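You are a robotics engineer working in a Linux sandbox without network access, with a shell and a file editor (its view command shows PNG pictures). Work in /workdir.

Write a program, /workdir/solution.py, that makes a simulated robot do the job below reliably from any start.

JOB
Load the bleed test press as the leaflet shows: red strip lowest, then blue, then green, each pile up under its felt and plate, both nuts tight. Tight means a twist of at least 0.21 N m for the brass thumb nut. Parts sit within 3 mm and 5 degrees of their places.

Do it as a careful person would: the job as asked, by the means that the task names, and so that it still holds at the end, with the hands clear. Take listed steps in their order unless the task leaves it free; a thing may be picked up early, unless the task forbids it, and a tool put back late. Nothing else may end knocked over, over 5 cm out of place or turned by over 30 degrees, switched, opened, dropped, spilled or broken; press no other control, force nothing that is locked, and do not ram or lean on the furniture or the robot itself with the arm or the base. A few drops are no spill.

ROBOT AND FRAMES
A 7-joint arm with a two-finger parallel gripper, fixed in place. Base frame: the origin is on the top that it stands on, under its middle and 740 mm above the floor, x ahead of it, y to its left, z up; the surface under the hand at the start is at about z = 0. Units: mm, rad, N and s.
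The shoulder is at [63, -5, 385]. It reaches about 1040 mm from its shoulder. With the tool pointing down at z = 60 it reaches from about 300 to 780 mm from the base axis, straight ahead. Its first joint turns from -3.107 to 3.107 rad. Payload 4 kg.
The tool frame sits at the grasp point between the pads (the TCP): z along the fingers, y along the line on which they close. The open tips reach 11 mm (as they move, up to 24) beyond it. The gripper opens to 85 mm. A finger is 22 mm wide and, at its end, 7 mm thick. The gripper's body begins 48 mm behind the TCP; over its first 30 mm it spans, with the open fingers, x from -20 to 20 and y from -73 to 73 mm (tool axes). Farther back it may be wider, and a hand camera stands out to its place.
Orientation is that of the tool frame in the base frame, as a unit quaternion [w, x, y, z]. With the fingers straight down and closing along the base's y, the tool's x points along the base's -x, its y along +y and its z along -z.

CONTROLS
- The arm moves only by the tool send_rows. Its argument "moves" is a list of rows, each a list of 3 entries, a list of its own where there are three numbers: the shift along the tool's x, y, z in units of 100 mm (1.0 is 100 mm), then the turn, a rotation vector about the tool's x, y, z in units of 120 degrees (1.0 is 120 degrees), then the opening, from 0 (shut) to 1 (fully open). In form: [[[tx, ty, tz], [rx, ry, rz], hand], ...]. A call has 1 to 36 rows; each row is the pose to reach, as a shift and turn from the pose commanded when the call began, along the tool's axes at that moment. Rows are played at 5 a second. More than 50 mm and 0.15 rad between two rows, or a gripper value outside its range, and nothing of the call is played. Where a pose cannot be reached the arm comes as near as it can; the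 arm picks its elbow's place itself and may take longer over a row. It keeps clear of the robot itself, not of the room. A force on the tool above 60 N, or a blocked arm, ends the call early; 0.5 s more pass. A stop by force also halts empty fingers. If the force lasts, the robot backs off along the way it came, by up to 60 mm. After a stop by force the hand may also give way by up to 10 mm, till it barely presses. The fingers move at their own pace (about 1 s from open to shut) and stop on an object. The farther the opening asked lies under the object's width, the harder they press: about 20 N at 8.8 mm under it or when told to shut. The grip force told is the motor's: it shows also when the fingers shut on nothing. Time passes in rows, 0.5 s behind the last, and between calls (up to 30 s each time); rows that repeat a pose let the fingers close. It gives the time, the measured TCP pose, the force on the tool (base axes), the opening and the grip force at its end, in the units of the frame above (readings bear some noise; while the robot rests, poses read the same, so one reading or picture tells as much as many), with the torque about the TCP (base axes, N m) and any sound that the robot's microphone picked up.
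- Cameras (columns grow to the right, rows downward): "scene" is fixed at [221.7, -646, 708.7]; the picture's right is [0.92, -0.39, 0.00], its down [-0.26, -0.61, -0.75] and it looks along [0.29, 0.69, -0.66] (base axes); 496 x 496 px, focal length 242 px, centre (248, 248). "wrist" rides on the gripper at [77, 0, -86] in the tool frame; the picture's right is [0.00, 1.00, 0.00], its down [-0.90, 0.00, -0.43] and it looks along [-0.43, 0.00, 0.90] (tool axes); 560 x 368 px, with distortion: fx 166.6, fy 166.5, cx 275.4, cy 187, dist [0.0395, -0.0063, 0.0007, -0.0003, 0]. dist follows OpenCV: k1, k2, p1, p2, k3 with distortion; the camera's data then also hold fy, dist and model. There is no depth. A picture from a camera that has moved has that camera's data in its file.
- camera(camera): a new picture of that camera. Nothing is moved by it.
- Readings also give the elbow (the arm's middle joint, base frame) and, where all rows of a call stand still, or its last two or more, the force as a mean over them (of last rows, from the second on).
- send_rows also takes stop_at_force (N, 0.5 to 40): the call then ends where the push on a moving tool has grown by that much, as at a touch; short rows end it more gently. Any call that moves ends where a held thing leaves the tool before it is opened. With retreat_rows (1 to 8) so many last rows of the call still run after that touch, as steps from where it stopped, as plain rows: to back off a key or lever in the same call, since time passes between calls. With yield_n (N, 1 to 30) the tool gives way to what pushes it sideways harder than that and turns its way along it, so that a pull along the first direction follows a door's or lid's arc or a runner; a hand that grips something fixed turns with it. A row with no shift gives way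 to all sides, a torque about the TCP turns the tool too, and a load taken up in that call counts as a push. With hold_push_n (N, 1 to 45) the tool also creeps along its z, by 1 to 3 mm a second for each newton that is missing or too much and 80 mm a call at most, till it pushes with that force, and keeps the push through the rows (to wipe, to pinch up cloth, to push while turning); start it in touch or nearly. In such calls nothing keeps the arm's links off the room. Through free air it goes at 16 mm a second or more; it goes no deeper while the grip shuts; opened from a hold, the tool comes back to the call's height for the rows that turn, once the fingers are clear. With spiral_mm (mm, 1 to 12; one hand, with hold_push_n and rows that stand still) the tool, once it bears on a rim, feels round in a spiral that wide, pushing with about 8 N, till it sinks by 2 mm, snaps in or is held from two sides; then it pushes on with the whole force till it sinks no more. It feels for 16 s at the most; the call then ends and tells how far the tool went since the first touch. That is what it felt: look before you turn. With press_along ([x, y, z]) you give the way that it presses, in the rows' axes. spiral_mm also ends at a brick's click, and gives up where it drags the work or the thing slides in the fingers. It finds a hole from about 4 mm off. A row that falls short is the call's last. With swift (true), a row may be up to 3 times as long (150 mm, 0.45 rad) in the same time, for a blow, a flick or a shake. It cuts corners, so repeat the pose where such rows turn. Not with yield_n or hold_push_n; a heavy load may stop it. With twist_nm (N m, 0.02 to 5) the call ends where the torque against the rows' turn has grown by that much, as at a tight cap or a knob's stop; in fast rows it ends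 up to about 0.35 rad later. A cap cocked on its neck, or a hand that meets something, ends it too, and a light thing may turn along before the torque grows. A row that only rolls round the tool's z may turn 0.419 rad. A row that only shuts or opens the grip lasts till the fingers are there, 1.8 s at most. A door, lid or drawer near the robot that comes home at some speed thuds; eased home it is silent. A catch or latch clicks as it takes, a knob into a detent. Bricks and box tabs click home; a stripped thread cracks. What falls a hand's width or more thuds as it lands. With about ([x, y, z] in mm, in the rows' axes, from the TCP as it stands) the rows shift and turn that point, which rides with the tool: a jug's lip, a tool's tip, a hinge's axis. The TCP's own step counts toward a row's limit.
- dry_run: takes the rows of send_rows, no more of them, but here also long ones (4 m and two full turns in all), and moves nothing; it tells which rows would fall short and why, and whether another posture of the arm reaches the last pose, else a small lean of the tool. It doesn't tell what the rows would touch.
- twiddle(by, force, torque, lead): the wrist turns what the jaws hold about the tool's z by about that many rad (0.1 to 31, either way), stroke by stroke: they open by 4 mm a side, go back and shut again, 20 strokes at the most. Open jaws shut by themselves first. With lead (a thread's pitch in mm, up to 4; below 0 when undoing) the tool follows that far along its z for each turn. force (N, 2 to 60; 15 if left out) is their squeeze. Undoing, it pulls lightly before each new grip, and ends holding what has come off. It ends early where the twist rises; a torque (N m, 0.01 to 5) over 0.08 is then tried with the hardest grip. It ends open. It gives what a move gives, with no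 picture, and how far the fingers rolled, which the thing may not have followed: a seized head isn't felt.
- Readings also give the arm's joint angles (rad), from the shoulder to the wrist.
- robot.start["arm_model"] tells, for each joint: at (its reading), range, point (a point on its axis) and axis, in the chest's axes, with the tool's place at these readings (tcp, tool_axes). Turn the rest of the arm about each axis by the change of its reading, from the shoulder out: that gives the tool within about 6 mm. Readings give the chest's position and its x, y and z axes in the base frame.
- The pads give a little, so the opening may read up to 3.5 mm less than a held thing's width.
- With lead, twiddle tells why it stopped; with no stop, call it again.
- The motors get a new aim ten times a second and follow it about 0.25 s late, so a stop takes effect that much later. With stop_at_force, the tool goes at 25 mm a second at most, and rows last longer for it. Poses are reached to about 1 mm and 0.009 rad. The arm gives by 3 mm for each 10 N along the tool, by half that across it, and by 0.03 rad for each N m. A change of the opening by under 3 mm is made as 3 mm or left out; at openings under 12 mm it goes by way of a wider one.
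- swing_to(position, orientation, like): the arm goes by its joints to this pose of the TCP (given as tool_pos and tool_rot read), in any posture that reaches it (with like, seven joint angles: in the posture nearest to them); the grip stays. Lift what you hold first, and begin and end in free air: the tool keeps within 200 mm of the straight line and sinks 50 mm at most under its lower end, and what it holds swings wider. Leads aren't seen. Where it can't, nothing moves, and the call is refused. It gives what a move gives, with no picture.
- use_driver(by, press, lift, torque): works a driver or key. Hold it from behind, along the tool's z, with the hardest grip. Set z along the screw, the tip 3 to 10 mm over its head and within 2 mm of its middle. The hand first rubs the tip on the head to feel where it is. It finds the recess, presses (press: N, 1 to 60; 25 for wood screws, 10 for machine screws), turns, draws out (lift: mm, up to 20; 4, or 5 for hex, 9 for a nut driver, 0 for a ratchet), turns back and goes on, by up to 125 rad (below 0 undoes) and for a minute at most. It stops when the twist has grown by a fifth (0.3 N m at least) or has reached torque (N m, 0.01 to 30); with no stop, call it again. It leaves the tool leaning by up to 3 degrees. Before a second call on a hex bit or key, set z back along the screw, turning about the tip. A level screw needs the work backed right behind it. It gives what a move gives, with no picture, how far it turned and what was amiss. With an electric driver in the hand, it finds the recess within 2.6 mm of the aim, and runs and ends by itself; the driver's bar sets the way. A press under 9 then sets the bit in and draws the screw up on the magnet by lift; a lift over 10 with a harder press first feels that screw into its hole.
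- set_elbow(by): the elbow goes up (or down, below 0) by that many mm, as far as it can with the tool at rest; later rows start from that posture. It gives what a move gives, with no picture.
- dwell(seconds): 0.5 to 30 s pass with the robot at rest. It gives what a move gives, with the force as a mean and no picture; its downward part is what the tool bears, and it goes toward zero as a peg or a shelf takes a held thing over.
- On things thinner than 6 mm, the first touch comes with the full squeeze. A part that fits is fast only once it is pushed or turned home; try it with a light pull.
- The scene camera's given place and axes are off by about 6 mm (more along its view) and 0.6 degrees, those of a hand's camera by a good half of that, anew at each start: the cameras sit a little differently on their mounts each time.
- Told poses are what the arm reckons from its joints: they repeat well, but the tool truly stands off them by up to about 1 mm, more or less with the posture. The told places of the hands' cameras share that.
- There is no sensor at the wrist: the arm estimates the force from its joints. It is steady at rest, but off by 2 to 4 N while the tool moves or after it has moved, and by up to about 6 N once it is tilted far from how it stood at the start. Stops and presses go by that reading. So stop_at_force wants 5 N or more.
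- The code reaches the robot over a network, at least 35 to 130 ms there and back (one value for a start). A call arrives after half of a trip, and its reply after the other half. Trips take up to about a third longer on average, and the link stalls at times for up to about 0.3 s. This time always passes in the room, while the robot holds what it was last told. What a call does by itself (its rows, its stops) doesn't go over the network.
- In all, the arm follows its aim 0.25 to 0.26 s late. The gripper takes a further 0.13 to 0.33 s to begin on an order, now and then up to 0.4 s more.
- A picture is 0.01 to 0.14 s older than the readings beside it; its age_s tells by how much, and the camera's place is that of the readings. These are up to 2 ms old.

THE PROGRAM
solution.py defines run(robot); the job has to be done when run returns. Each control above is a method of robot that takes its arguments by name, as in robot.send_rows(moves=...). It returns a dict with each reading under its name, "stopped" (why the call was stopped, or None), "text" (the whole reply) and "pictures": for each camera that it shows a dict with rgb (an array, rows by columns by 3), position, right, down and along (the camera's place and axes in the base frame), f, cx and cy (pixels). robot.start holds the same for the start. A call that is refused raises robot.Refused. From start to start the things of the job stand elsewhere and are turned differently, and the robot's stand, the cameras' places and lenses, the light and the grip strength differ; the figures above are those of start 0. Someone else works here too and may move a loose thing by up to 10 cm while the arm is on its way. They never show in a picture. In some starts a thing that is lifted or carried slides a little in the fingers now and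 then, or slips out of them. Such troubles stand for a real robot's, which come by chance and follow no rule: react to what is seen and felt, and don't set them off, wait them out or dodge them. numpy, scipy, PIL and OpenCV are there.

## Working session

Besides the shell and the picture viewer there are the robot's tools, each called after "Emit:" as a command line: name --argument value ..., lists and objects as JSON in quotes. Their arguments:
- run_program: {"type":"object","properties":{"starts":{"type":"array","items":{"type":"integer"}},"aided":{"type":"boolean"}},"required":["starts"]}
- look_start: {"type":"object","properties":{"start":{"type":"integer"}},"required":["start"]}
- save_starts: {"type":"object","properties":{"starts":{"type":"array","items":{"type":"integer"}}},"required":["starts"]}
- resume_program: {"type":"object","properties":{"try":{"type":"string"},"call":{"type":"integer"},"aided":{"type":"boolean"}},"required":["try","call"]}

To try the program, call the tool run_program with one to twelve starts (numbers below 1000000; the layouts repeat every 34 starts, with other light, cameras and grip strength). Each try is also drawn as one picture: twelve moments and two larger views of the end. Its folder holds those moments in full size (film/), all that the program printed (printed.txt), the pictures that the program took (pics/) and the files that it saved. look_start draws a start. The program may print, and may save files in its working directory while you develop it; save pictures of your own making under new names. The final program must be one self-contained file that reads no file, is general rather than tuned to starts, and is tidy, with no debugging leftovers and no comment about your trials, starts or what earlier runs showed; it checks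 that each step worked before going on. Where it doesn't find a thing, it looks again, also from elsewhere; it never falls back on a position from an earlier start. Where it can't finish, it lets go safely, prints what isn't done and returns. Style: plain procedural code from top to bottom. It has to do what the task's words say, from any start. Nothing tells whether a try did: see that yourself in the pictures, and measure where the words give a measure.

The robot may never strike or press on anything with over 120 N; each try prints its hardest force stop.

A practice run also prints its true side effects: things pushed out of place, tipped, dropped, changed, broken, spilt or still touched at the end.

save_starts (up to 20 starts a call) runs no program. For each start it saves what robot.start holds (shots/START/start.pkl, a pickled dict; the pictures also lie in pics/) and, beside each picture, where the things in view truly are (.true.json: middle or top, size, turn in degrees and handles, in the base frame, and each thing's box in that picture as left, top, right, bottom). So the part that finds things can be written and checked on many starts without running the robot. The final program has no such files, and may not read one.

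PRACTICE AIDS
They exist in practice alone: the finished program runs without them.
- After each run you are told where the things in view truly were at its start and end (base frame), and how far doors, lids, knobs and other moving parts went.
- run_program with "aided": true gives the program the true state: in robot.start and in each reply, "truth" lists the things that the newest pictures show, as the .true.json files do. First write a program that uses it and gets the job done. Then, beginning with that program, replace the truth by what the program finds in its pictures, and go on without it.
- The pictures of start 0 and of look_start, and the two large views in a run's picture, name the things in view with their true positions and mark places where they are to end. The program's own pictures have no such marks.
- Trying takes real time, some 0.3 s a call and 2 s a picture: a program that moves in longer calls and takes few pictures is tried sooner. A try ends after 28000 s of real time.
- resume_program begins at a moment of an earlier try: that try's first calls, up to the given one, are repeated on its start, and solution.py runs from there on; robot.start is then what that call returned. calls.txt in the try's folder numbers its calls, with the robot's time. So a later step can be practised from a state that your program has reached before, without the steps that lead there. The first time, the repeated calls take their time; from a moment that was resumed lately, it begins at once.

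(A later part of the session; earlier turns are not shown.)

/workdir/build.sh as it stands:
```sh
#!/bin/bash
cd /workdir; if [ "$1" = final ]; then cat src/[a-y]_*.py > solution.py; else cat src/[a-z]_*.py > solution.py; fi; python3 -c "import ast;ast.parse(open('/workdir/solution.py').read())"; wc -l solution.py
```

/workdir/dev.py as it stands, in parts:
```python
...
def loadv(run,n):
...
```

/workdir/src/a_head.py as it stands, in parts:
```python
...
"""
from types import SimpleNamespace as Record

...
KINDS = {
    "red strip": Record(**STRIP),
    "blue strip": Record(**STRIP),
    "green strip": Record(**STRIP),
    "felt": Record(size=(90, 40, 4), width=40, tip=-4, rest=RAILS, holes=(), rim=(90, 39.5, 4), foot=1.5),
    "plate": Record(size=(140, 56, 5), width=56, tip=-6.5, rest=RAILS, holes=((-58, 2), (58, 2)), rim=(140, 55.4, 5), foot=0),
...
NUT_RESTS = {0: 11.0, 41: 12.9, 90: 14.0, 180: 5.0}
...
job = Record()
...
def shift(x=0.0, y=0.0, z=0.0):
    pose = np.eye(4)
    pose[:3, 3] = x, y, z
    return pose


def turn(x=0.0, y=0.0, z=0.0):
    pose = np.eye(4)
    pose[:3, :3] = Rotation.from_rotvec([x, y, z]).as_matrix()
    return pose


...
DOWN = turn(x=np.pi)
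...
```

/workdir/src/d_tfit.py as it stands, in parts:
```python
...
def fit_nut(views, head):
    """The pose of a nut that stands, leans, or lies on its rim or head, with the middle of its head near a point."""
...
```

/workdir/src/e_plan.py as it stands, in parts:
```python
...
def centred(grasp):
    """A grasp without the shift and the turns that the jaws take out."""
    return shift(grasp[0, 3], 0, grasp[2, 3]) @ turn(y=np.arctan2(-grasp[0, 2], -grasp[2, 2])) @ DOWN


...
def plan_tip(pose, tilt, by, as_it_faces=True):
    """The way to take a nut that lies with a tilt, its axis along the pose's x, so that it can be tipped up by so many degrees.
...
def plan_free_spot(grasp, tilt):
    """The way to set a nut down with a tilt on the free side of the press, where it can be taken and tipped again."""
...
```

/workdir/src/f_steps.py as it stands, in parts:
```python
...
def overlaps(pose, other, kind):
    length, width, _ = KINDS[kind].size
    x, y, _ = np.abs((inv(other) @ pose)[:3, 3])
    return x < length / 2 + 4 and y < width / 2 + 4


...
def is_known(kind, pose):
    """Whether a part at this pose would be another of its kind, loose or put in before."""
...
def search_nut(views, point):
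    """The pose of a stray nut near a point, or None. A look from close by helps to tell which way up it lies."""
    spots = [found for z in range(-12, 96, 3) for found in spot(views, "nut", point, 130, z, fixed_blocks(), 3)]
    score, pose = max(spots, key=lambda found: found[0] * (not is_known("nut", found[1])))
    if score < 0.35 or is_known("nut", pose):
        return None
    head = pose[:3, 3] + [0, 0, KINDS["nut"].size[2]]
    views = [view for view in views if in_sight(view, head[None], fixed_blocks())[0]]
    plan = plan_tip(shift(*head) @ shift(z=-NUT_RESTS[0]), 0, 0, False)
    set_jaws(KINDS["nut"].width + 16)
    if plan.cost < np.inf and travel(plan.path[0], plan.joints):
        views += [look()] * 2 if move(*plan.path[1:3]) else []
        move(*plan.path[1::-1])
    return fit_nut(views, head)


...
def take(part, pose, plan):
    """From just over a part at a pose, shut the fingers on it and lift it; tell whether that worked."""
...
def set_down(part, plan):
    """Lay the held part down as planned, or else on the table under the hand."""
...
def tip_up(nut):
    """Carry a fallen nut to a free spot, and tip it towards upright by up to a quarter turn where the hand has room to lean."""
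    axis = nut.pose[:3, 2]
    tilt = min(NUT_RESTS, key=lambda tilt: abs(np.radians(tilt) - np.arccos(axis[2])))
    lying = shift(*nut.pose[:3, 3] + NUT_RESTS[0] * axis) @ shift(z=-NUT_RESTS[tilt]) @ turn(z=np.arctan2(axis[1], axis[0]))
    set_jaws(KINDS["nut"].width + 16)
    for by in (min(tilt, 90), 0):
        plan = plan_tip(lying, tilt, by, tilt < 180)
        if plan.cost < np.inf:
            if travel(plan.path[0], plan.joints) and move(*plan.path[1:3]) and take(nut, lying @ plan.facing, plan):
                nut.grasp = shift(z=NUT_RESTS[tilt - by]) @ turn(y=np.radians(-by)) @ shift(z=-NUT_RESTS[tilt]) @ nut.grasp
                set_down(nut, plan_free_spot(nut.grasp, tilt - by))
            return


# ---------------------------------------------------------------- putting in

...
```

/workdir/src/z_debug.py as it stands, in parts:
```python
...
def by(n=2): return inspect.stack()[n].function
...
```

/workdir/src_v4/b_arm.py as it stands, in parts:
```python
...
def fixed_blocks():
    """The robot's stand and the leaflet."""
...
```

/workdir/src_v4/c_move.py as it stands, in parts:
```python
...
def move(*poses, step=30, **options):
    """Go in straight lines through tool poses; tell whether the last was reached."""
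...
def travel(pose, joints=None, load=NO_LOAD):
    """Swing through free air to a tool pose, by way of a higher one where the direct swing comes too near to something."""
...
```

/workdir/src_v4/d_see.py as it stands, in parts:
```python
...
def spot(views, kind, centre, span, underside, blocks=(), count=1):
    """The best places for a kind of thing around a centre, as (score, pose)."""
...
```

View /workdir/pics/a.png

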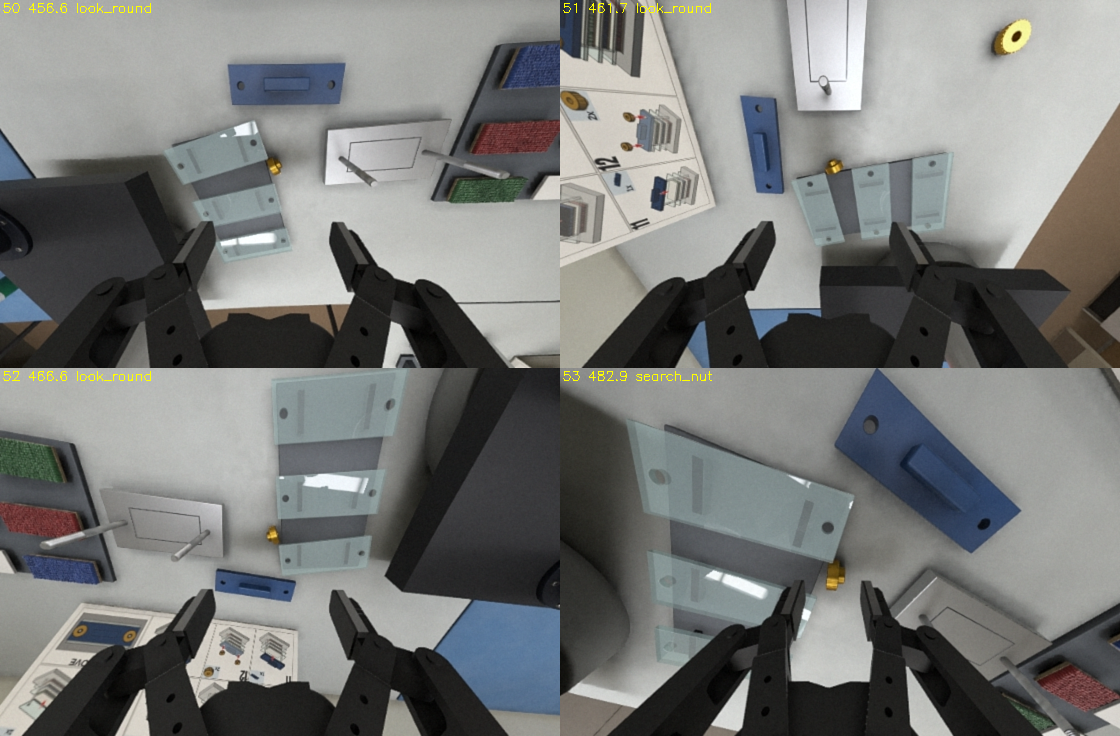

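```bash
cd /workdir && python3 - <<'E'
import re
p='src/e_plan.py'; s=open(p).read()
s=s.replace("""    return shift(grasp[0, 3], 0, grasp[2, 3]) @ turn(y=np.arctan2(-grasp[0, 2], -grasp[2, 2])) @ DOWN
""","""    lean = np.arctan2(-grasp[0, 2], -grasp[2, 2])
    return shift(grasp[0, 3], 0, grasp[2, 3]) @ turn(y=lean) @ turn(z=np.pi * (grasp[0, 0] < 0)) @ DOWN
""")
open(p,'w').write(s)
p='src/f_steps.py'; s=open(p).read()
old=s[s.index("    for by in (min(tilt, 90), 0):"):s.index("# ---------------------------------------------------------------- putting in")]
new='''    for by, aslant in product((min(tilt, 90), 0), (0, 0.45, -0.45)):
        plan = plan_tip(lying @ turn(z=aslant), tilt, by, tilt < 180)
        if plan.cost < np.inf:
            if travel(plan.path[0], plan.joints) and move(*plan.path[1:3]) and take(nut, lying @ turn(z=aslant) @ plan.facing, plan):
                nut.grasp = shift(z=NUT_RESTS[tilt - by]) @ turn(y=np.radians(-by)) @ shift(z=-NUT_RESTS[tilt]) @ nut.grasp
                set_down(nut, plan_free_spot(nut.grasp, tilt - by))
            return


'''
s=s.replace(old,new)
old=s[s.index("    spots = [found for z in range(-12, 96, 3)"):s.index("    head = pose[:3, 3] + [0, 0, KINDS")]
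new='''    spots = [found for z in range(-12, 96, 3) for found in spot(views, "nut", point, 130, z, fixed_blocks(), 3)]
    spots = [(score, pose) for score, pose in spots if pose[2, 3] < 25 or overlaps(pose, job.press, "press")]
    score, pose = max(spots, key=lambda found: found[0] * (not is_known("nut", found[1])))
    if score < 0.35 or is_known("nut", pose):
        return None
'''
s=s.replace(old,new)
s=s.replace('''    return fit_nut(views, head)
''','''    pose = fit_nut(views, head)
    return None if is_known("nut", pose) else pose
''')
open(p,'w').write(s)
p='src/a_head.py'; s=open(p).read()
s=s.replace("from types import","from itertools import product\nfrom types import")
open(p,'w').write(s)
E
cat > t32.py <<'E'
from dev import *
# false mid-air detection of 026_start3
vs=[loadv((26,3),n) for n in (26,27,28,29)]
print([v.by[0] for v in vs], [(p.kind,p.pose[:3,3]) for p in job.parts if p.kind=='nut'], job.press[:3,3])
point=np.array([488.7,32.2,132.1])
spots=[f for z in range(-12,96,3) for f in spot(vs,'nut',point,130,z,fixed_blocks(),3)]
for sc,p in sorted(spots,key=lambda f:-f[0])[:8]: print(round(sc,2),p[:3,3],overlaps(p,job.press,'press'),is_known('nut',p))
E
python3 t32.py
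```

```text
['look_round', 'look_round', 'look_round', 'look_round'] [('nut', array([323.11,  16.16,   0.  ]))] [430.5 150.3   0. ]
0.38 [362.7   0.2  72. ] False False
0.38 [362.7   2.2  69. ] False False
0.37 [360.7  36.2  72. ] False False
0.37 [362.7   2.2  66. ] False False
0.37 [364.7   0.2  75. ] False False
0.37 [360.7  38.2  75. ] False False
0.36 [360.7  38.2  78. ] False False
0.36 [364.7  -1.8  78. ] False False
```

```bash
cd /workdir && ls runs | sed 's/_start.*//' | uniq -c | tr '\n' ' '; echo; grep -H -E "FOUND" runs/0{15,16,17,18,19,20,21,25}_*/log.txt 2>/dev/null | sed 's#runs/##; s#/log.txt:##' | cut -c1-150
```

```text
      1 002       1 004       1 005       1 006       1 007       1 008       1 009       1 010       1 011       1 012       1 013       1 014       1 015       4 016      12 017       4 018       4 019       1 020      12 021       1 022       1 023       1 024      12 025       4 026 
019_start3 322.8 FOUND plate (214.6 110.7 16.9 y2.7 t1.0) err[-0.4 0.6 z-0.6 y-0.3] tilt 0
019_start3 522.6 FOUND felt (746.1 193.2 17.0 y2.6 t0.8) err[0.1 0.2 z0.0 y-0.4] tilt 0
019_start4 191.4 FOUND felt (117.5 729.0 16.5 y102.0 t0.8) err[1.0 0.3 z-0.5 y-0.0] tilt 0
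019_start4 550.2 FOUND plate (162.0 238.7 16.4 y67.5 t2.0) err[0.5 0.4 z-1.1 y-0.5] tilt 0
019_start4 655.4 FOUND bar (33.6 597.1 0.1 y85.0 t0.0) err[1.1 0.5 z0.1 y-0.0] tilt 0
019_start4 709.5 FOUND bar (33.4 597.4 0.9 y84.9 t1.3) err[1.2 0.5 z0.9 y-0.1] tilt 0
019_start4 761.4 FOUND bar (33.6 597.3 0.3 y84.9 t0.1) err[1.3 0.5 z0.3 y-0.1] tilt 0
019_start4 815.3 FOUND bar (33.4 597.1 -0.4 y84.9 t0.2) err[1.0 0.7 z-0.4 y-0.1] tilt 0
019_start4 871.2 FOUND bar (33.3 597.2 -0.2 y84.9 t0.6) err[1.2 0.7 z-0.2 y-0.1] tilt 0
019_start4 925.4 FOUND bar (33.4 597.3 -0.1 y84.9 t0.1) err[1.2 0.7 z-0.1 y-0.1] tilt 0
019_start4 979.4 FOUND bar (33.5 597.3 0.1 y84.9 t0.3) err[1.2 0.5 z0.1 y-0.1] tilt 0
019_start41033.0 FOUND bar (33.4 597.2 0.6 y84.9 t0.6) err[1.1 0.5 z0.6 y-0.1] tilt 0
019_start9 344.8 FOUND plate (220.2 128.9 17.0 y173.3 t0.8) err[-0.2 0.1 z-0.5 y0.3] tilt 0
021_start10 178.6 FOUND felt (377.5 199.6 28.0 y0.3 t1.3) err[-0.5 -0.4 z-1.0 y0.3] tilt 0
021_start11 335.0 FOUND plate (195.7 221.9 17.2 y10.7 t0.4) err[0.6 -0.3 z-0.3 y-0.3] tilt 0
021_start12 479.8 FOUND plate (349.3 -774.8 17.0 y151.9 t0.5) err[-0.2 -0.3 z-0.5 y-0.1] tilt 0
021_start13 146.9 FOUND red strip (546.3 189.8 16.9 y45.4 t4.6) err[0.3 -2.2 z-1.7 y0.4] tilt 0
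021_start13 196.1 FOUND red strip (545.9 190.1 17.0 y45.2 t7.2) err[-0.0 -2.2 z-1.6 y0.2] tilt 0
021_start13 429.3 FOUND felt (539.5 185.6 48.3 y44.6 t2.1) err[0.1 -0.6 z-0.7 y-0.4] tilt 0
021_start13 487.3 FOUND felt (540.6 186.4 48.0 y44.7 t1.6) err[0.1 -0.8 z-1.0 y-0.3] tilt 0
021_start18 456.2 FOUND bar (361.3 252.7 0.2 y53.1 t1.1) err[-0.0 -0.6 z0.2 y0.1] tilt 0
021_start18 559.3 FOUND nut (566.8 84.5 -0.0 y-0.0 t5.0) err[-0.2 -0.8 z-0.1 y0.0] tilt 0
021_start2 361.2 FOUND green strip (598.9 144.0 15.3 y155.2 t1.7) err[-0.8 -0.6 z-2.2 y0.2] tilt 0
021_start4 490.6 FOUND bar (33.3 596.7 0.1 y84.2 t0.7) err[0.6 0.6 z0.1 y0.2] tilt 0
021_start5 135.0 FOUND red strip (445.4 163.5 18.4 y44.8 t4.6) err[-0.1 0.3 z-0.1 y-0.2] tilt 0
021_start5 229.3 FOUND red strip (549.0 310.6 16.3 y50.1 t4.0) err[0.6 0.8 z-1.2 y0.1] tilt 0
021_start6 260.2 FOUND blue strip (433.2 -100.8 37.1 y-0.1 t7.5) err[0.2 -1.5 z-0.4 y-0.1] tilt 0
021_start6 348.9 FOUND blue strip (649.5 11.6 20.5 y171.4 t8.2) err[-1.5 -0.1 z2.9 y0.4] tilt 0
021_start8 463.8 FOUND plate (519.6 369.0 2.2 y-0.1 t3.7) err[0.5 1.0 z1.7 y-0.1] tilt 0
021_start8 533.2 FOUND plate (522.4 363.4 1.8 y178.8 t1.9) err[-0.3 -0.4 z1.3 y-0.2] tilt 0
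025_start0 139.2 FOUND red strip (429.2 201.1 17.0 y-0.1 t0.0) err[-0.8 1.1 z-1.5 y-0.1] tilt 0
025_start1 194.6 FOUND felt (671.7 215.8 17.0 y174.1 t0.0) err[0.3 0.2 z0.0 y0.1] tilt 0
025_start1 285.0 FOUND felt (672.8 216.1 17.0 y173.8 t0.0) err[0.2 -0.0 z0.0 y-0.2] tilt 0
025_start1 372.5 FOUND felt (671.0 216.6 17.0 y174.1 t0.0) err[-0.1 0.4 z0.0 y0.1] tilt 0
025_start1 460.1 FOUND felt (670.7 216.3 17.0 y174.4 t0.0) err[0.2 0.7 z0.0 y0.4] tilt 0
025_start1 547.8 FOUND felt (669.9 216.3 17.0 y174.0 t0.0) err[0.0 0.7 z0.0 y0.0] tilt 0
025_start1 638.1 FOUND felt (670.1 216.9 17.0 y174.0 t0.0) err[-0.1 0.1 z0.0 y-0.0] tilt 0
025_start1 725.5 FOUND felt (671.7 216.5 17.0 y174.0 t0.0) err[0.2 0.5 z0.0 y-0.0] tilt 0
025_start1 813.3 FOUND felt (670.1 217.2 17.0 y174.1 t0.0) err[-0.1 -0.3 z0.0 y0.1] tilt 0
025_start16 431.3 FOUND felt (768.2 315.1 17.0 y0.4 t0.0) err[0.2 0.1 z0.0 y0.4] tilt 0
025_start16 522.2 FOUND felt (770.2 315.0 17.0 y0.3 t0.0) err[0.2 0.0 z0.0 y0.3] tilt 0
025_start16 613.8 FOUND felt (769.3 315.3 17.0 y-0.1 t0.0) err[0.3 0.3 z0.0 y-0.1] tilt 0
025_start16 704.6 FOUND felt (769.5 314.8 17.0 y0.4 t0.0) err[-0.5 -0.2 z0.0 y0.4] tilt 0
025_start16 794.0 FOUND felt (769.5 315.1 17.0 y0.1 t0.0) err[0.5 0.1 z0.0 y0.1] tilt 0
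025_start16 878.7 FOUND felt (769.4 314.1 17.0 y-0.3 t0.0) err[-0.6 0.1 z0.0 y-0.3] tilt 0
025_start16 951.0 FOUND felt (713.8 254.1 15.8 y1.3 t19.9) err[-0.2 -0.1 z-0.3 y0.3] tilt 22
025_start161011.7 FOUND felt (763.3 273.2 13.5 y12.1 t12.8) err[0.2 -0.5 z0.4 y0.1] tilt 14
025_start3 513.3 FOUND nut (375.5 43.5 0.0 y-1.5 t0.0) err[0.5 -0.5 z0.0 y0.0] tilt 180
025_start3 800.6 FOUND nut (300.1 45.5 0.0 y-0.1 t0.0) err[0.1 -0.5 z0.0 y0.0] tilt 180
```

```bash
cd /workdir && ./build.sh
```

```text
1381 solution.py
```

Emit:
run_program --starts '[23,24,25,26,27,28,29,30,31,32,33,1]' --aided true

```text
start 23: the program ran to its end; ended at 1100 s after 601 calls; force stops 0; side effects: none; picture: runs/027_start23/film.png
truly, at the start (base frame, mm): red carpet strip middle [593.0, 212.0, 23.0], turned -2.0 degrees; white felt pad middle [715.0, 130.0, 19.0], turned -2.0 degrees; clear press plate middle [221.0, 40.0, 20.0], turned 10.0 degrees; blue carpet strip middle [596.0, 290.0, 23.0], turned -2.0 degrees; white felt pad middle [717.0, 208.0, 19.0], turned -2.0 degrees; clear press plate middle [206.0, 128.0, 20.0], turned 10.0 degrees; green carpet strip middle [591.0, 134.0, 23.0], turned -2.0 degrees; white felt pad middle [720.0, 286.0, 19.0], turned -2.0 degrees; clear press plate middle [190.0, 217.0, 20.0], turned 10.0 degrees; blue pressure bar middle [295.0, 299.0, 13.0], turned -4.0 degrees; brass thumb nut middle [420.0, -7.0, 8.0], turned 127.0 degrees; brass thumb nut middle [500.0, 1.0, 8.0], turned 107.0 degrees; leaflet middle [413.0, 485.0, 133.0], turned -4.0 degrees; bleed test press middle [430.0, 200.0, 55.0], turned 0.0 degrees; plate board middle [206.0, 128.0, 9.0], turned 10.0 degrees
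truly, at the end (base frame, mm): red carpet strip middle [429.0, 200.0, 23.0], turned 0.0 degrees; clear press plate middle [429.0, 200.0, 75.0], turned 0.0 degrees; blue carpet strip middle [430.0, 199.0, 43.0], turned 0.0 degrees; clear press plate middle [430.0, 199.0, 55.0], turned 1.0 degrees; green carpet strip middle [430.0, 199.0, 63.0], turned 0.0 degrees; clear press plate middle [430.0, 200.0, 35.0], turned 0.0 degrees; blue pressure bar middle [431.0, 200.0, 91.0], turned 0.0 degrees; brass thumb nut middle [372.0, 199.0, 96.0], turned 83.0 degrees; brass thumb nut middle [488.0, 200.0, 95.0], turned 41.0 degrees; bleed test press middle [430.0, 200.0, 55.0], turned 0.0 degrees; plate board middle [206.0, 128.0, 9.0], turned 10.0 degrees; leaflet middle [413.0, 485.0, 133.0], turned -4.0 degrees; specimen board middle [655.0, 210.0, 9.0], turned -2.0 degrees
The press is loaded and both nuts are tight.
t=1099

start 24: the program ran to its end; ended at 1018 s after 590 calls; force stops 0; side effects: none; picture: runs/027_start24/film.png
truly, at the start (base frame, mm): red carpet strip middle [522.0, 334.0, 23.0], turned 36.0 degrees; white felt pad middle [668.0, 343.0, 19.0], turned 36.0 degrees; clear press plate middle [350.0, -95.0, 20.0], turned 41.0 degrees; blue carpet strip middle [476.0, 397.0, 23.0], turned 36.0 degrees; white felt pad middle [622.0, 406.0, 19.0], turned 36.0 degrees; clear press plate middle [291.0, -27.0, 20.0], turned 41.0 degrees; green carpet strip middle [567.0, 271.0, 23.0], turned 36.0 degrees; white felt pad middle [577.0, 470.0, 19.0], turned 36.0 degrees; clear press plate middle [232.0, 41.0, 20.0], turned 41.0 degrees; blue pressure bar middle [335.0, 237.0, 13.0], turned -145.0 degrees; brass thumb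 nut middle [458.0, -37.0, 8.0], turned 108.0 degrees; brass thumb nut middle [384.0, 52.0, 8.0], turned 124.0 degrees; plate board middle [291.0, -27.0, 9.0], turned 41.0 degrees; bleed test press middle [445.0, 163.0, 55.0], turned 45.0 degrees
truly, at the end (base frame, mm): clear press plate middle [444.0, 162.0, 35.0], turned 45.0 degrees; blue carpet strip middle [446.0, 162.0, 43.0], turned 45.0 degrees; white felt pad middle [444.0, 162.0, 31.0], turned 45.0 degrees; clear press plate middle [445.0, 163.0, 55.0], turned 46.0 degrees; white felt pad middle [445.0, 162.0, 51.0], turned 46.0 degrees; clear press plate middle [445.0, 162.0, 75.0], turned 45.0 degrees; blue pressure bar middle [445.0, 163.0, 91.0], turned -135.0 degrees; brass thumb nut middle [486.0, 203.0, 96.0], turned 95.0 degrees; brass thumb nut middle [404.0, 121.0, 95.0], turned 64.0 degrees; bleed test press middle [445.0, 162.0, 55.0], turned 45.0 degrees; plate board middle [291.0, -27.0, 9.0], turned 41.0 degrees; leaflet middle [258.0, 415.0, 133.0], turned 44.0 degrees; specimen board middle [572.0, 370.0, 9.0], turned 36.0 degrees
The press is loaded and both nuts are tight.
t=1017

start 25: the program ran to its end; ended at 1389 s after 739 calls; force stops 0; side effects: none; picture: runs/027_start25/film.png
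truly, at the start (base frame, mm): red carpet strip middle [595.0, 239.0, 23.0], turned 6.0 degrees; white felt pad middle [727.0, 175.0, 19.0], turned 6.0 degrees; clear press plate middle [238.0, 70.0, 20.0], turned 11.0 degrees; blue carpet strip middle [587.0, 316.0, 23.0], turned 6.0 degrees; white felt pad middle [719.0, 252.0, 19.0], turned 6.0 degrees; clear press plate middle [221.0, 158.0, 20.0], turned 11.0 degrees; green carpet strip middle [604.0, 161.0, 23.0], turned 6.0 degrees; white felt pad middle [710.0, 330.0, 19.0], turned 6.0 degrees; clear press plate middle [204.0, 247.0, 20.0], turned 11.0 degrees; blue pressure bar middle [409.0, 294.0, 13.0], turned -176.0 degrees; brass thumb nut middle [386.0, 359.0, 8.0], turned 135.0 degrees; brass thumb nut middle [725.0, 67.0, 8.0], turned -109.0 degrees; leaflet middle [408.0, 500.0, 133.0], turned 1.0 degrees; plate board middle [221.0, 158.0, 9.0], turned 11.0 degrees
truly, at the end (base frame, mm): clear press plate middle [430.0, 200.0, 75.0], turned 0.0 degrees; blue carpet strip middle [431.0, 200.0, 43.0], turned 0.0 degrees; clear press plate middle [430.0, 200.0, 55.0], turned 0.0 degrees; green carpet strip middle [429.0, 200.0, 63.0], turned 1.0 degrees; clear press plate middle [429.0, 200.0, 35.0], turned 0.0 degrees; blue pressure bar middle [431.0, 199.0, 90.0], turned -180.0 degrees; brass thumb nut middle [372.0, 199.0, 95.0], turned -81.0 degrees; brass thumb nut middle [488.0, 200.0, 95.0], turned 169.0 degrees; bleed test press middle [430.0, 200.0, 55.0], turned 0.0 degrees; plate board middle [221.0, 158.0, 9.0], turned 11.0 degrees; leaflet middle [408.0, 500.0, 133.0], turned 1.0 degrees; specimen board middle [657.0, 245.0, 9.0], turned 6.0 degrees
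The press is loaded and both nuts are tight.
t=1389 bar@452 nut@610 nut@711 nut@809

start 26: the program ran to its end; ended at 1145 s after 619 calls; force stops 0; side effects: none; picture: runs/027_start26/film.png
truly, at the start (base frame, mm): red carpet strip middle [586.0, 189.0, 23.0], turned 1.0 degrees; white felt pad middle [711.0, 113.0, 19.0], turned 1.0 degrees; clear press plate middle [208.0, 101.0, 20.0], turned -5.0 degrees; blue carpet strip middle [586.0, 267.0, 23.0], turned 1.0 degrees; white felt pad middle [710.0, 191.0, 19.0], turned 1.0 degrees; clear press plate middle [215.0, 191.0, 20.0], turned -5.0 degrees; green carpet strip middle [587.0, 111.0, 23.0], turned 1.0 degrees; white felt pad middle [710.0, 269.0, 19.0], turned 1.0 degrees; clear press plate middle [223.0, 280.0, 20.0], turned -5.0 degrees; blue pressure bar middle [400.0, 294.0, 13.0], turned -8.0 degrees; brass thumb nut middle [399.0, -24.0, 8.0], turned -152.0 degrees; brass thumb nut middle [749.0, -26.0, 8.0], turned 151.0 degrees; specimen board middle [648.0, 190.0, 9.0], turned 1.0 degrees; bleed test press middle [430.0, 200.0, 55.0], turned 0.0 degrees
truly, at the end (base frame, mm): clear press plate middle [429.0, 200.0, 75.0], turned 0.0 degrees; white felt pad middle [430.0, 201.0, 51.0], turned 0.0 degrees; clear press plate middle [429.0, 200.0, 55.0], turned 0.0 degrees; clear press plate middle [430.0, 200.0, 35.0], turned 0.0 degrees; blue pressure bar middle [429.0, 201.0, 91.0], turned 0.0 degrees; brass thumb nut middle [372.0, 200.0, 96.0], turned 151.0 degrees; brass thumb nut middle [488.0, 200.0, 95.0], turned 92.0 degrees; bleed test press middle [430.0, 200.0, 55.0], turned 0.0 degrees; plate board middle [215.0, 191.0, 9.0], turned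 -5.0 degrees; leaflet middle [434.0, 469.0, 133.0], turned -3.0 degrees; specimen board middle [648.0, 190.0, 9.0], turned 1.0 degrees
The press is loaded and both nuts are tight.
t=1144

start 27: the program ran to its end; ended at 1025 s after 587 calls; force stops 0; side effects: none; picture: runs/027_start27/film.png
truly, at the start (base frame, mm): red carpet strip middle [600.0, 268.0, 23.0], turned -12.0 degrees; white felt pad middle [706.0, 166.0, 19.0], turned -12.0 degrees; clear press plate middle [199.0, 181.0, 20.0], turned 21.0 degrees; blue carpet strip middle [616.0, 344.0, 23.0], turned -12.0 degrees; white felt pad middle [722.0, 243.0, 19.0], turned -12.0 degrees; clear press plate middle [166.0, 265.0, 20.0], turned 21.0 degrees; green carpet strip middle [585.0, 191.0, 23.0], turned -12.0 degrees; white felt pad middle [738.0, 319.0, 19.0], turned -12.0 degrees; clear press plate middle [133.0, 349.0, 20.0], turned 21.0 degrees; blue pressure bar middle [392.0, 386.0, 13.0], turned 11.0 degrees; brass thumb nut middle [436.0, 24.0, 8.0], turned 0.0 degrees; brass thumb nut middle [356.0, 146.0, 8.0], turned -132.0 degrees; bleed test press middle [380.0, 250.0, 55.0], turned 0.0 degrees; plate board middle [166.0, 265.0, 9.0], turned 21.0 degrees; leaflet middle [436.0, 549.0, 133.0], turned 3.0 degrees
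truly, at the end (base frame, mm): red carpet strip middle [380.0, 251.0, 23.0], turned 0.0 degrees; clear press plate middle [380.0, 250.0, 75.0], turned 0.0 degrees; blue carpet strip middle [380.0, 251.0, 43.0], turned 0.0 degrees; white felt pad middle [380.0, 250.0, 51.0], turned 0.0 degrees; clear press plate middle [380.0, 251.0, 55.0], turned 0.0 degrees; green carpet strip middle [380.0, 250.0, 63.0], turned 0.0 degrees; clear press plate middle [381.0, 250.0, 35.0], turned 0.0 degrees; blue pressure bar middle [380.0, 250.0, 90.0], turned 0.0 degrees; brass thumb nut middle [438.0, 250.0, 95.0], turned -90.0 degrees; brass thumb nut middle [322.0, 250.0, 95.0], turned 120.0 degrees; bleed test press middle [380.0, 250.0, 55.0], turned 0.0 degrees; plate board middle [166.0, 265.0, 9.0], turned 21.0 degrees; leaflet middle [436.0, 549.0, 133.0], turned 3.0 degrees; specimen board middle [661.0, 255.0, 9.0], turned -12.0 degrees
The press is loaded and both nuts are tight.
t=1025

start 28: the program ran to its end; ended at 1271 s after 640 calls; force stops 0; side effects: none; picture: runs/027_start28/film.png
truly, at the start (base frame, mm): red carpet strip middle [366.0, 28.0, 23.0], turned -135.0 degrees; white felt pad middle [223.0, -3.0, 19.0], turned -135.0 degrees; clear press plate middle [615.0, 404.0, 20.0], turned -144.0 degrees; blue carpet strip middle [421.0, -27.0, 23.0], turned -135.0 degrees; white felt pad middle [278.0, -59.0, 19.0], turned -135.0 degrees; clear press plate middle [668.0, 331.0, 20.0], turned -144.0 degrees; green carpet strip middle [312.0, 84.0, 23.0], turned -135.0 degrees; white felt pad middle [333.0, -114.0, 19.0], turned -135.0 degrees; clear press plate middle [721.0, 259.0, 20.0], turned -144.0 degrees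; blue pressure bar middle [332.0, 390.0, 13.0], turned 54.0 degrees; brass thumb nut middle [271.0, 174.0, 8.0], turned -83.0 degrees; brass thumb nut middle [212.0, 134.0, 8.0], turned 125.0 degrees; bleed test press middle [474.0, 191.0, 55.0], turned -135.0 degrees; leaflet middle [646.0, -39.0, 133.0], turned -134.0 degrees; plate board middle [668.0, 331.0, 9.0], turned -144.0 degrees; specimen board middle [322.0, -15.0, 9.0], turned -135.0 degrees
truly, at the end (base frame, mm): clear press plate middle [474.0, 191.0, 35.0], turned -135.0 degrees; blue carpet strip middle [473.0, 191.0, 43.0], turned -135.0 degrees; clear press plate middle [473.0, 192.0, 55.0], turned -135.0 degrees; green carpet strip middle [473.0, 193.0, 63.0], turned -136.0 degrees; clear press plate middle [473.0, 192.0, 75.0], turned -135.0 degrees; blue pressure bar middle [473.0, 191.0, 91.0], turned 45.0 degrees; brass thumb nut middle [514.0, 232.0, 95.0], turned -129.0 degrees; brass thumb nut middle [432.0, 150.0, 95.0], turned 69.0 degrees; bleed test press middle [473.0, 191.0, 55.0], turned -135.0 degrees; specimen board middle [322.0, -15.0, 9.0], turned -135.0 degrees; leaflet middle [646.0, -39.0, 133.0], turned -134.0 degrees; plate board middle [668.0, 331.0, 9.0], turned -144.0 degrees
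The press is loaded and both nuts are tight.
t=1270

start 29: the program ran to its end; ended at 1386 s after 771 calls; force stops 0; side effects: none; picture: runs/027_start29/film.png
truly, at the start (base frame, mm): red carpet strip middle [602.0, 242.0, 23.0], turned 1.0 degrees; white felt pad middle [728.0, 166.0, 19.0], turned 1.0 degrees; clear press plate middle [206.0, 164.0, 20.0], turned -12.0 degrees; blue carpet strip middle [601.0, 320.0, 23.0], turned 1.0 degrees; white felt pad middle [726.0, 244.0, 19.0], turned 1.0 degrees; clear press plate middle [224.0, 252.0, 20.0], turned -12.0 degrees; green carpet strip middle [604.0, 164.0, 23.0], turned 1.0 degrees; white felt pad middle [725.0, 322.0, 19.0], turned 1.0 degrees; clear press plate middle [243.0, 340.0, 20.0], turned -12.0 degrees; blue pressure bar middle [450.0, 307.0, 13.0], turned 14.0 degrees; brass thumb nut middle [323.0, -31.0, 8.0], turned 33.0 degrees; brass thumb nut middle [553.0, 31.0, 8.0], turned -62.0 degrees; bleed test press middle [430.0, 200.0, 55.0], turned 0.0 degrees; specimen board middle [664.0, 243.0, 9.0], turned 1.0 degrees
truly, at the end (base frame, mm): clear press plate middle [429.0, 200.0, 75.0], turned 0.0 degrees; blue carpet strip middle [431.0, 200.0, 43.0], turned 0.0 degrees; clear press plate middle [431.0, 200.0, 35.0], turned 0.0 degrees; clear press plate middle [430.0, 199.0, 55.0], turned 0.0 degrees; blue pressure bar middle [429.0, 200.0, 90.0], turned 0.0 degrees; brass thumb nut middle [372.0, 199.0, 95.0], turned -29.0 degrees; brass thumb nut middle [488.0, 200.0, 95.0], turned -19.0 degrees; bleed test press middle [430.0, 199.0, 55.0], turned 0.0 degrees; plate board middle [224.0, 252.0, 9.0], turned -12.0 degrees; leaflet middle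 [489.0, 513.0, 133.0], turned -2.0 degrees; specimen board middle [664.0, 243.0, 9.0], turned 1.0 degrees
The press is loaded and both nuts are tight.
t=1386 red strip@173 blue strip@358 nut@748

start 30: the program ran to its end; ended at 1405 s after 670 calls; force stops 0; side effects: none; picture: runs/027_start30/film.png
truly, at the start (base frame, mm): red carpet strip middle [634.0, 286.0, 23.0], turned -19.0 degrees; white felt pad middle [726.0, 172.0, 19.0], turned -19.0 degrees; clear press plate middle [265.0, 111.0, 20.0], turned 2.0 degrees; blue carpet strip middle [659.0, 360.0, 23.0], turned -19.0 degrees; white felt pad middle [751.0, 246.0, 19.0], turned -19.0 degrees; clear press plate middle [262.0, 201.0, 20.0], turned 2.0 degrees; green carpet strip middle [608.0, 212.0, 23.0], turned -19.0 degrees; white felt pad middle [776.0, 320.0, 19.0], turned -19.0 degrees; clear press plate middle [259.0, 291.0, 20.0], turned 2.0 degrees; blue pressure bar middle [429.0, 387.0, 13.0], turned -26.0 degrees; brass thumb nut middle [462.0, 169.0, 8.0], turned -90.0 degrees; brass thumb nut middle [429.0, 99.0, 8.0], turned 61.0 degrees; bleed test press middle [430.0, 250.0, 55.0], turned 0.0 degrees; specimen board middle [692.0, 266.0, 9.0], turned -19.0 degrees; plate board middle [262.0, 201.0, 9.0], turned 2.0 degrees
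truly, at the end (base frame, mm): clear press plate middle [430.0, 250.0, 75.0], turned 0.0 degrees; clear press plate middle [430.0, 250.0, 35.0], turned 1.0 degrees; green carpet strip middle [429.0, 250.0, 63.0], turned 0.0 degrees; clear press plate middle [430.0, 250.0, 55.0], turned 0.0 degrees; blue pressure bar middle [430.0, 250.0, 91.0], turned 0.0 degrees; brass thumb nut middle [372.0, 250.0, 95.0], turned -90.0 degrees; brass thumb nut middle [488.0, 250.0, 95.0], turned -3.0 degrees; bleed test press middle [430.0, 250.0, 55.0], turned 0.0 degrees; plate board middle [262.0, 201.0, 9.0], turned 2.0 degrees; leaflet middle [361.0, 567.0, 133.0], turned -1.0 degrees; specimen board middle [692.0, 266.0, 9.0], turned -19.0 degrees
The press is loaded and both nuts are tight.
t=1404

start 31: the program ran to its end; ended at 1178 s after 652 calls; force stops 0; side effects: none; picture: runs/027_start31/film.png
truly, at the start (base frame, mm): red carpet strip middle [634.0, 262.0, 23.0], turned -12.0 degrees; white felt pad middle [739.0, 160.0, 19.0], turned -12.0 degrees; clear press plate middle [197.0, 63.0, 20.0], turned -1.0 degrees; blue carpet strip middle [650.0, 338.0, 23.0], turned -12.0 degrees; white felt pad middle [755.0, 237.0, 19.0], turned -12.0 degrees; clear press plate middle [197.0, 153.0, 20.0], turned -1.0 degrees; green carpet strip middle [618.0, 186.0, 23.0], turned -12.0 degrees; white felt pad middle [771.0, 313.0, 19.0], turned -12.0 degrees; clear press plate middle [198.0, 243.0, 20.0], turned -1.0 degrees; blue pressure bar middle [465.0, 320.0, 13.0], turned 159.0 degrees; brass thumb nut middle [493.0, 32.0, 8.0], turned -113.0 degrees; brass thumb nut middle [371.0, 2.0, 8.0], turned -153.0 degrees; bleed test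 press middle [430.0, 200.0, 55.0], turned 0.0 degrees; specimen board middle [694.0, 249.0, 9.0], turned -12.0 degrees; leaflet middle [507.0, 496.0, 133.0], turned -1.0 degrees; plate board middle [197.0, 153.0, 9.0], turned -1.0 degrees
truly, at the end (base frame, mm): red carpet strip middle [429.0, 199.0, 23.0], turned 0.0 degrees; white felt pad middle [429.0, 199.0, 31.0], turned 0.0 degrees; clear press plate middle [429.0, 200.0, 75.0], turned 0.0 degrees; blue carpet strip middle [430.0, 200.0, 43.0], turned 0.0 degrees; white felt pad middle [429.0, 200.0, 51.0], turned 0.0 degrees; clear press plate middle [430.0, 199.0, 55.0], turned 0.0 degrees; green carpet strip middle [430.0, 200.0, 63.0], turned 0.0 degrees; clear press plate middle [430.0, 199.0, 35.0], turned 0.0 degrees; blue pressure bar middle [429.0, 200.0, 91.0], turned -180.0 degrees; brass thumb nut middle [372.0, 200.0, 95.0], turned -174.0 degrees; brass thumb nut middle [488.0, 200.0, 95.0], turned 143.0 degrees; bleed test press middle [430.0, 200.0, 55.0], turned 0.0 degrees; plate board middle [197.0, 153.0, 9.0], turned -1.0 degrees; leaflet middle [507.0, 496.0, 133.0], turned -1.0 degrees; specimen board middle [694.0, 249.0, 9.0], turned -12.0 degrees
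The press is loaded and both nuts are tight.
t=1178 felt@440

start 32: the program ran to its end; ended at 844 s after 404 calls; force stops 0; side effects: none; picture: runs/027_start32/film.png
truly, at the start (base frame, mm): red carpet strip middle [638.0, 200.0, 23.0], turned 25.0 degrees; white felt pad middle [783.0, 180.0, 19.0], turned 25.0 degrees; clear press plate middle [199.0, 124.0, 20.0], turned -4.0 degrees; blue carpet strip middle [605.0, 270.0, 23.0], turned 25.0 degrees; white felt pad middle [750.0, 251.0, 19.0], turned 25.0 degrees; clear press plate middle [206.0, 213.0, 20.0], turned -4.0 degrees; green carpet strip middle [670.0, 129.0, 23.0], turned 25.0 degrees; white felt pad middle [718.0, 322.0, 19.0], turned 25.0 degrees; clear press plate middle [213.0, 303.0, 20.0], turned -4.0 degrees; blue pressure bar middle [387.0, 364.0, 13.0], turned -29.0 degrees; brass thumb nut middle [336.0, 119.0, 8.0], turned -62.0 degrees; brass thumb nut middle [411.0, 74.0, 8.0], turned -85.0 degrees; bleed test press middle [430.0, 250.0, 55.0], turned 0.0 degrees; leaflet middle [382.0, 540.0, 133.0], turned -1.0 degrees; plate board middle [206.0, 213.0, 9.0], turned -4.0 degrees
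truly, at the end (base frame, mm): clear press plate middle [199.0, 124.0, 20.0], turned -4.0 degrees; blue carpet strip middle [431.0, 250.0, 43.0], turned 0.0 degrees; white felt pad middle [750.0, 251.0, 19.0], turned 25.0 degrees; clear press plate middle [429.0, 250.0, 55.0], turned 0.0 degrees; green carpet strip middle [431.0, 195.0, 16.0], turned 0.0 degrees; white felt pad middle [429.0, 249.0, 51.0], turned 0.0 degrees; clear press plate middle [429.0, 250.0, 35.0], turned 0.0 degrees; blue pressure bar middle [387.0, 364.0, 13.0], turned -29.0 degrees; brass thumb nut middle [336.0, 119.0, 8.0], turned -62.0 degrees; brass thumb nut middle [411.0, 74.0, 8.0], turned -85.0 degrees; bleed test press middle [430.0, 250.0, 55.0], turned 0.0 degrees; plate board middle [206.0, 213.0, 9.0], turned -4.0 degrees; specimen board middle [694.0, 225.0, 9.0], turned 25.0 degrees; leaflet middle [382.0, 540.0, 133.0], turned -1.0 degrees
Not done: green strip, felt, plate, bar, tightening the nuts. Reason: a green strip could not be put in.
t=843 green strip@344 green strip@389 green strip@433 green strip@479 green strip@524 green strip@568 green strip@614 green strip@659 green strip@704 green strip@749 green strip@794 green strip@838

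start 33: the program ran to its end; ended at 1116 s after 620 calls; force stops 0; side effects: none; picture: runs/027_start33/film.png
truly, at the start (base frame, mm): red carpet strip middle [631.0, 204.0, 23.0], turned -19.0 degrees; white felt pad middle [723.0, 90.0, 19.0], turned -19.0 degrees; clear press plate middle [250.0, 131.0, 20.0], turned 2.0 degrees; blue carpet strip middle [656.0, 278.0, 23.0], turned -19.0 degrees; white felt pad middle [748.0, 164.0, 19.0], turned -19.0 degrees; clear press plate middle [246.0, 221.0, 20.0], turned 2.0 degrees; green carpet strip middle [606.0, 130.0, 23.0], turned -19.0 degrees; white felt pad middle [773.0, 238.0, 19.0], turned -19.0 degrees; clear press plate middle [242.0, 311.0, 20.0], turned 2.0 degrees; blue pressure bar middle [512.0, 384.0, 13.0], turned -165.0 degrees; brass thumb nut middle [403.0, 68.0, 8.0], turned -73.0 degrees; brass thumb nut middle [420.0, 149.0, 8.0], turned -42.0 degrees; leaflet middle [459.0, 548.0, 133.0], turned 3.0 degrees; bleed test press middle [430.0, 250.0, 55.0], turned 0.0 degrees; plate board middle [246.0, 221.0, 9.0], turned 2.0 degrees; specimen board middle [689.0, 184.0, 9.0], turned -19.0 degrees
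truly, at the end (base frame, mm): red carpet strip middle [429.0, 250.0, 23.0], turned 0.0 degrees; clear press plate middle [429.0, 251.0, 75.0], turned 0.0 degrees; blue carpet strip middle [431.0, 250.0, 43.0], turned 0.0 degrees; white felt pad middle [429.0, 250.0, 51.0], turned 0.0 degrees; clear press plate middle [429.0, 251.0, 35.0], turned 0.0 degrees; green carpet strip middle [430.0, 250.0, 63.0], turned 1.0 degrees; clear press plate middle [429.0, 250.0, 55.0], turned 0.0 degrees; blue pressure bar middle [430.0, 250.0, 90.0], turned 180.0 degrees; brass thumb nut middle [488.0, 250.0, 95.0], turned -166.0 degrees; brass thumb nut middle [372.0, 250.0, 95.0], turned -138.0 degrees; bleed test press middle [430.0, 250.0, 55.0], turned 0.0 degrees; plate board middle [246.0, 221.0, 9.0], turned 2.0 degrees; leaflet middle [459.0, 548.0, 133.0], turned 3.0 degrees; specimen board middle [689.0, 184.0, 9.0], turned -19.0 degrees
The press is loaded and both nuts are tight.
t=1116 blue strip@235

start 1: the program ran to its end; ended at 1042 s after 588 calls; force stops 0; side effects: none; picture: runs/027_start1/film.png
truly, at the start (base frame, mm): red carpet strip middle [555.0, 307.0, 23.0], turned -6.0 degrees; white felt pad middle [670.0, 217.0, 19.0], turned -6.0 degrees; clear press plate middle [169.0, 204.0, 20.0], turned 0.0 degrees; blue carpet strip middle [563.0, 385.0, 23.0], turned -6.0 degrees; white felt pad middle [678.0, 294.0, 19.0], turned -6.0 degrees; clear press plate middle [168.0, 294.0, 20.0], turned 0.0 degrees; green carpet strip middle [547.0, 230.0, 23.0], turned -6.0 degrees; white felt pad middle [686.0, 372.0, 19.0], turned -6.0 degrees; clear press plate middle [168.0, 384.0, 20.0], turned 0.0 degrees; blue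 pressure bar middle [342.0, 367.0, 13.0], turned -17.0 degrees; brass thumb nut middle [483.0, -11.0, 8.0], turned -37.0 degrees; brass thumb nut middle [288.0, 101.0, 8.0], turned -80.0 degrees; leaflet middle [411.0, 548.0, 133.0], turned -3.0 degrees; plate board middle [168.0, 294.0, 9.0], turned 0.0 degrees; bleed test press middle [380.0, 250.0, 55.0], turned 0.0 degrees
truly, at the end (base frame, mm): red carpet strip middle [380.0, 250.0, 23.0], turned 1.0 degrees; clear press plate middle [381.0, 250.0, 75.0], turned 1.0 degrees; blue carpet strip middle [381.0, 249.0, 43.0], turned 1.0 degrees; clear press plate middle [379.0, 249.0, 35.0], turned 1.0 degrees; green carpet strip middle [380.0, 250.0, 63.0], turned 1.0 degrees; clear press plate middle [380.0, 250.0, 55.0], turned 1.0 degrees; blue pressure bar middle [380.0, 250.0, 91.0], turned 1.0 degrees; brass thumb nut middle [438.0, 250.0, 95.0], turned -106.0 degrees; brass thumb nut middle [322.0, 249.0, 95.0], turned 178.0 degrees; bleed test press middle [380.0, 249.0, 55.0], turned 1.0 degrees; plate board middle [168.0, 294.0, 9.0], turned 0.0 degrees; leaflet middle [411.0, 548.0, 133.0], turned -3.0 degrees; specimen board middle [616.0, 301.0, 9.0], turned -6.0 degrees
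The press is loaded and both nuts are tight.
t=1041
```

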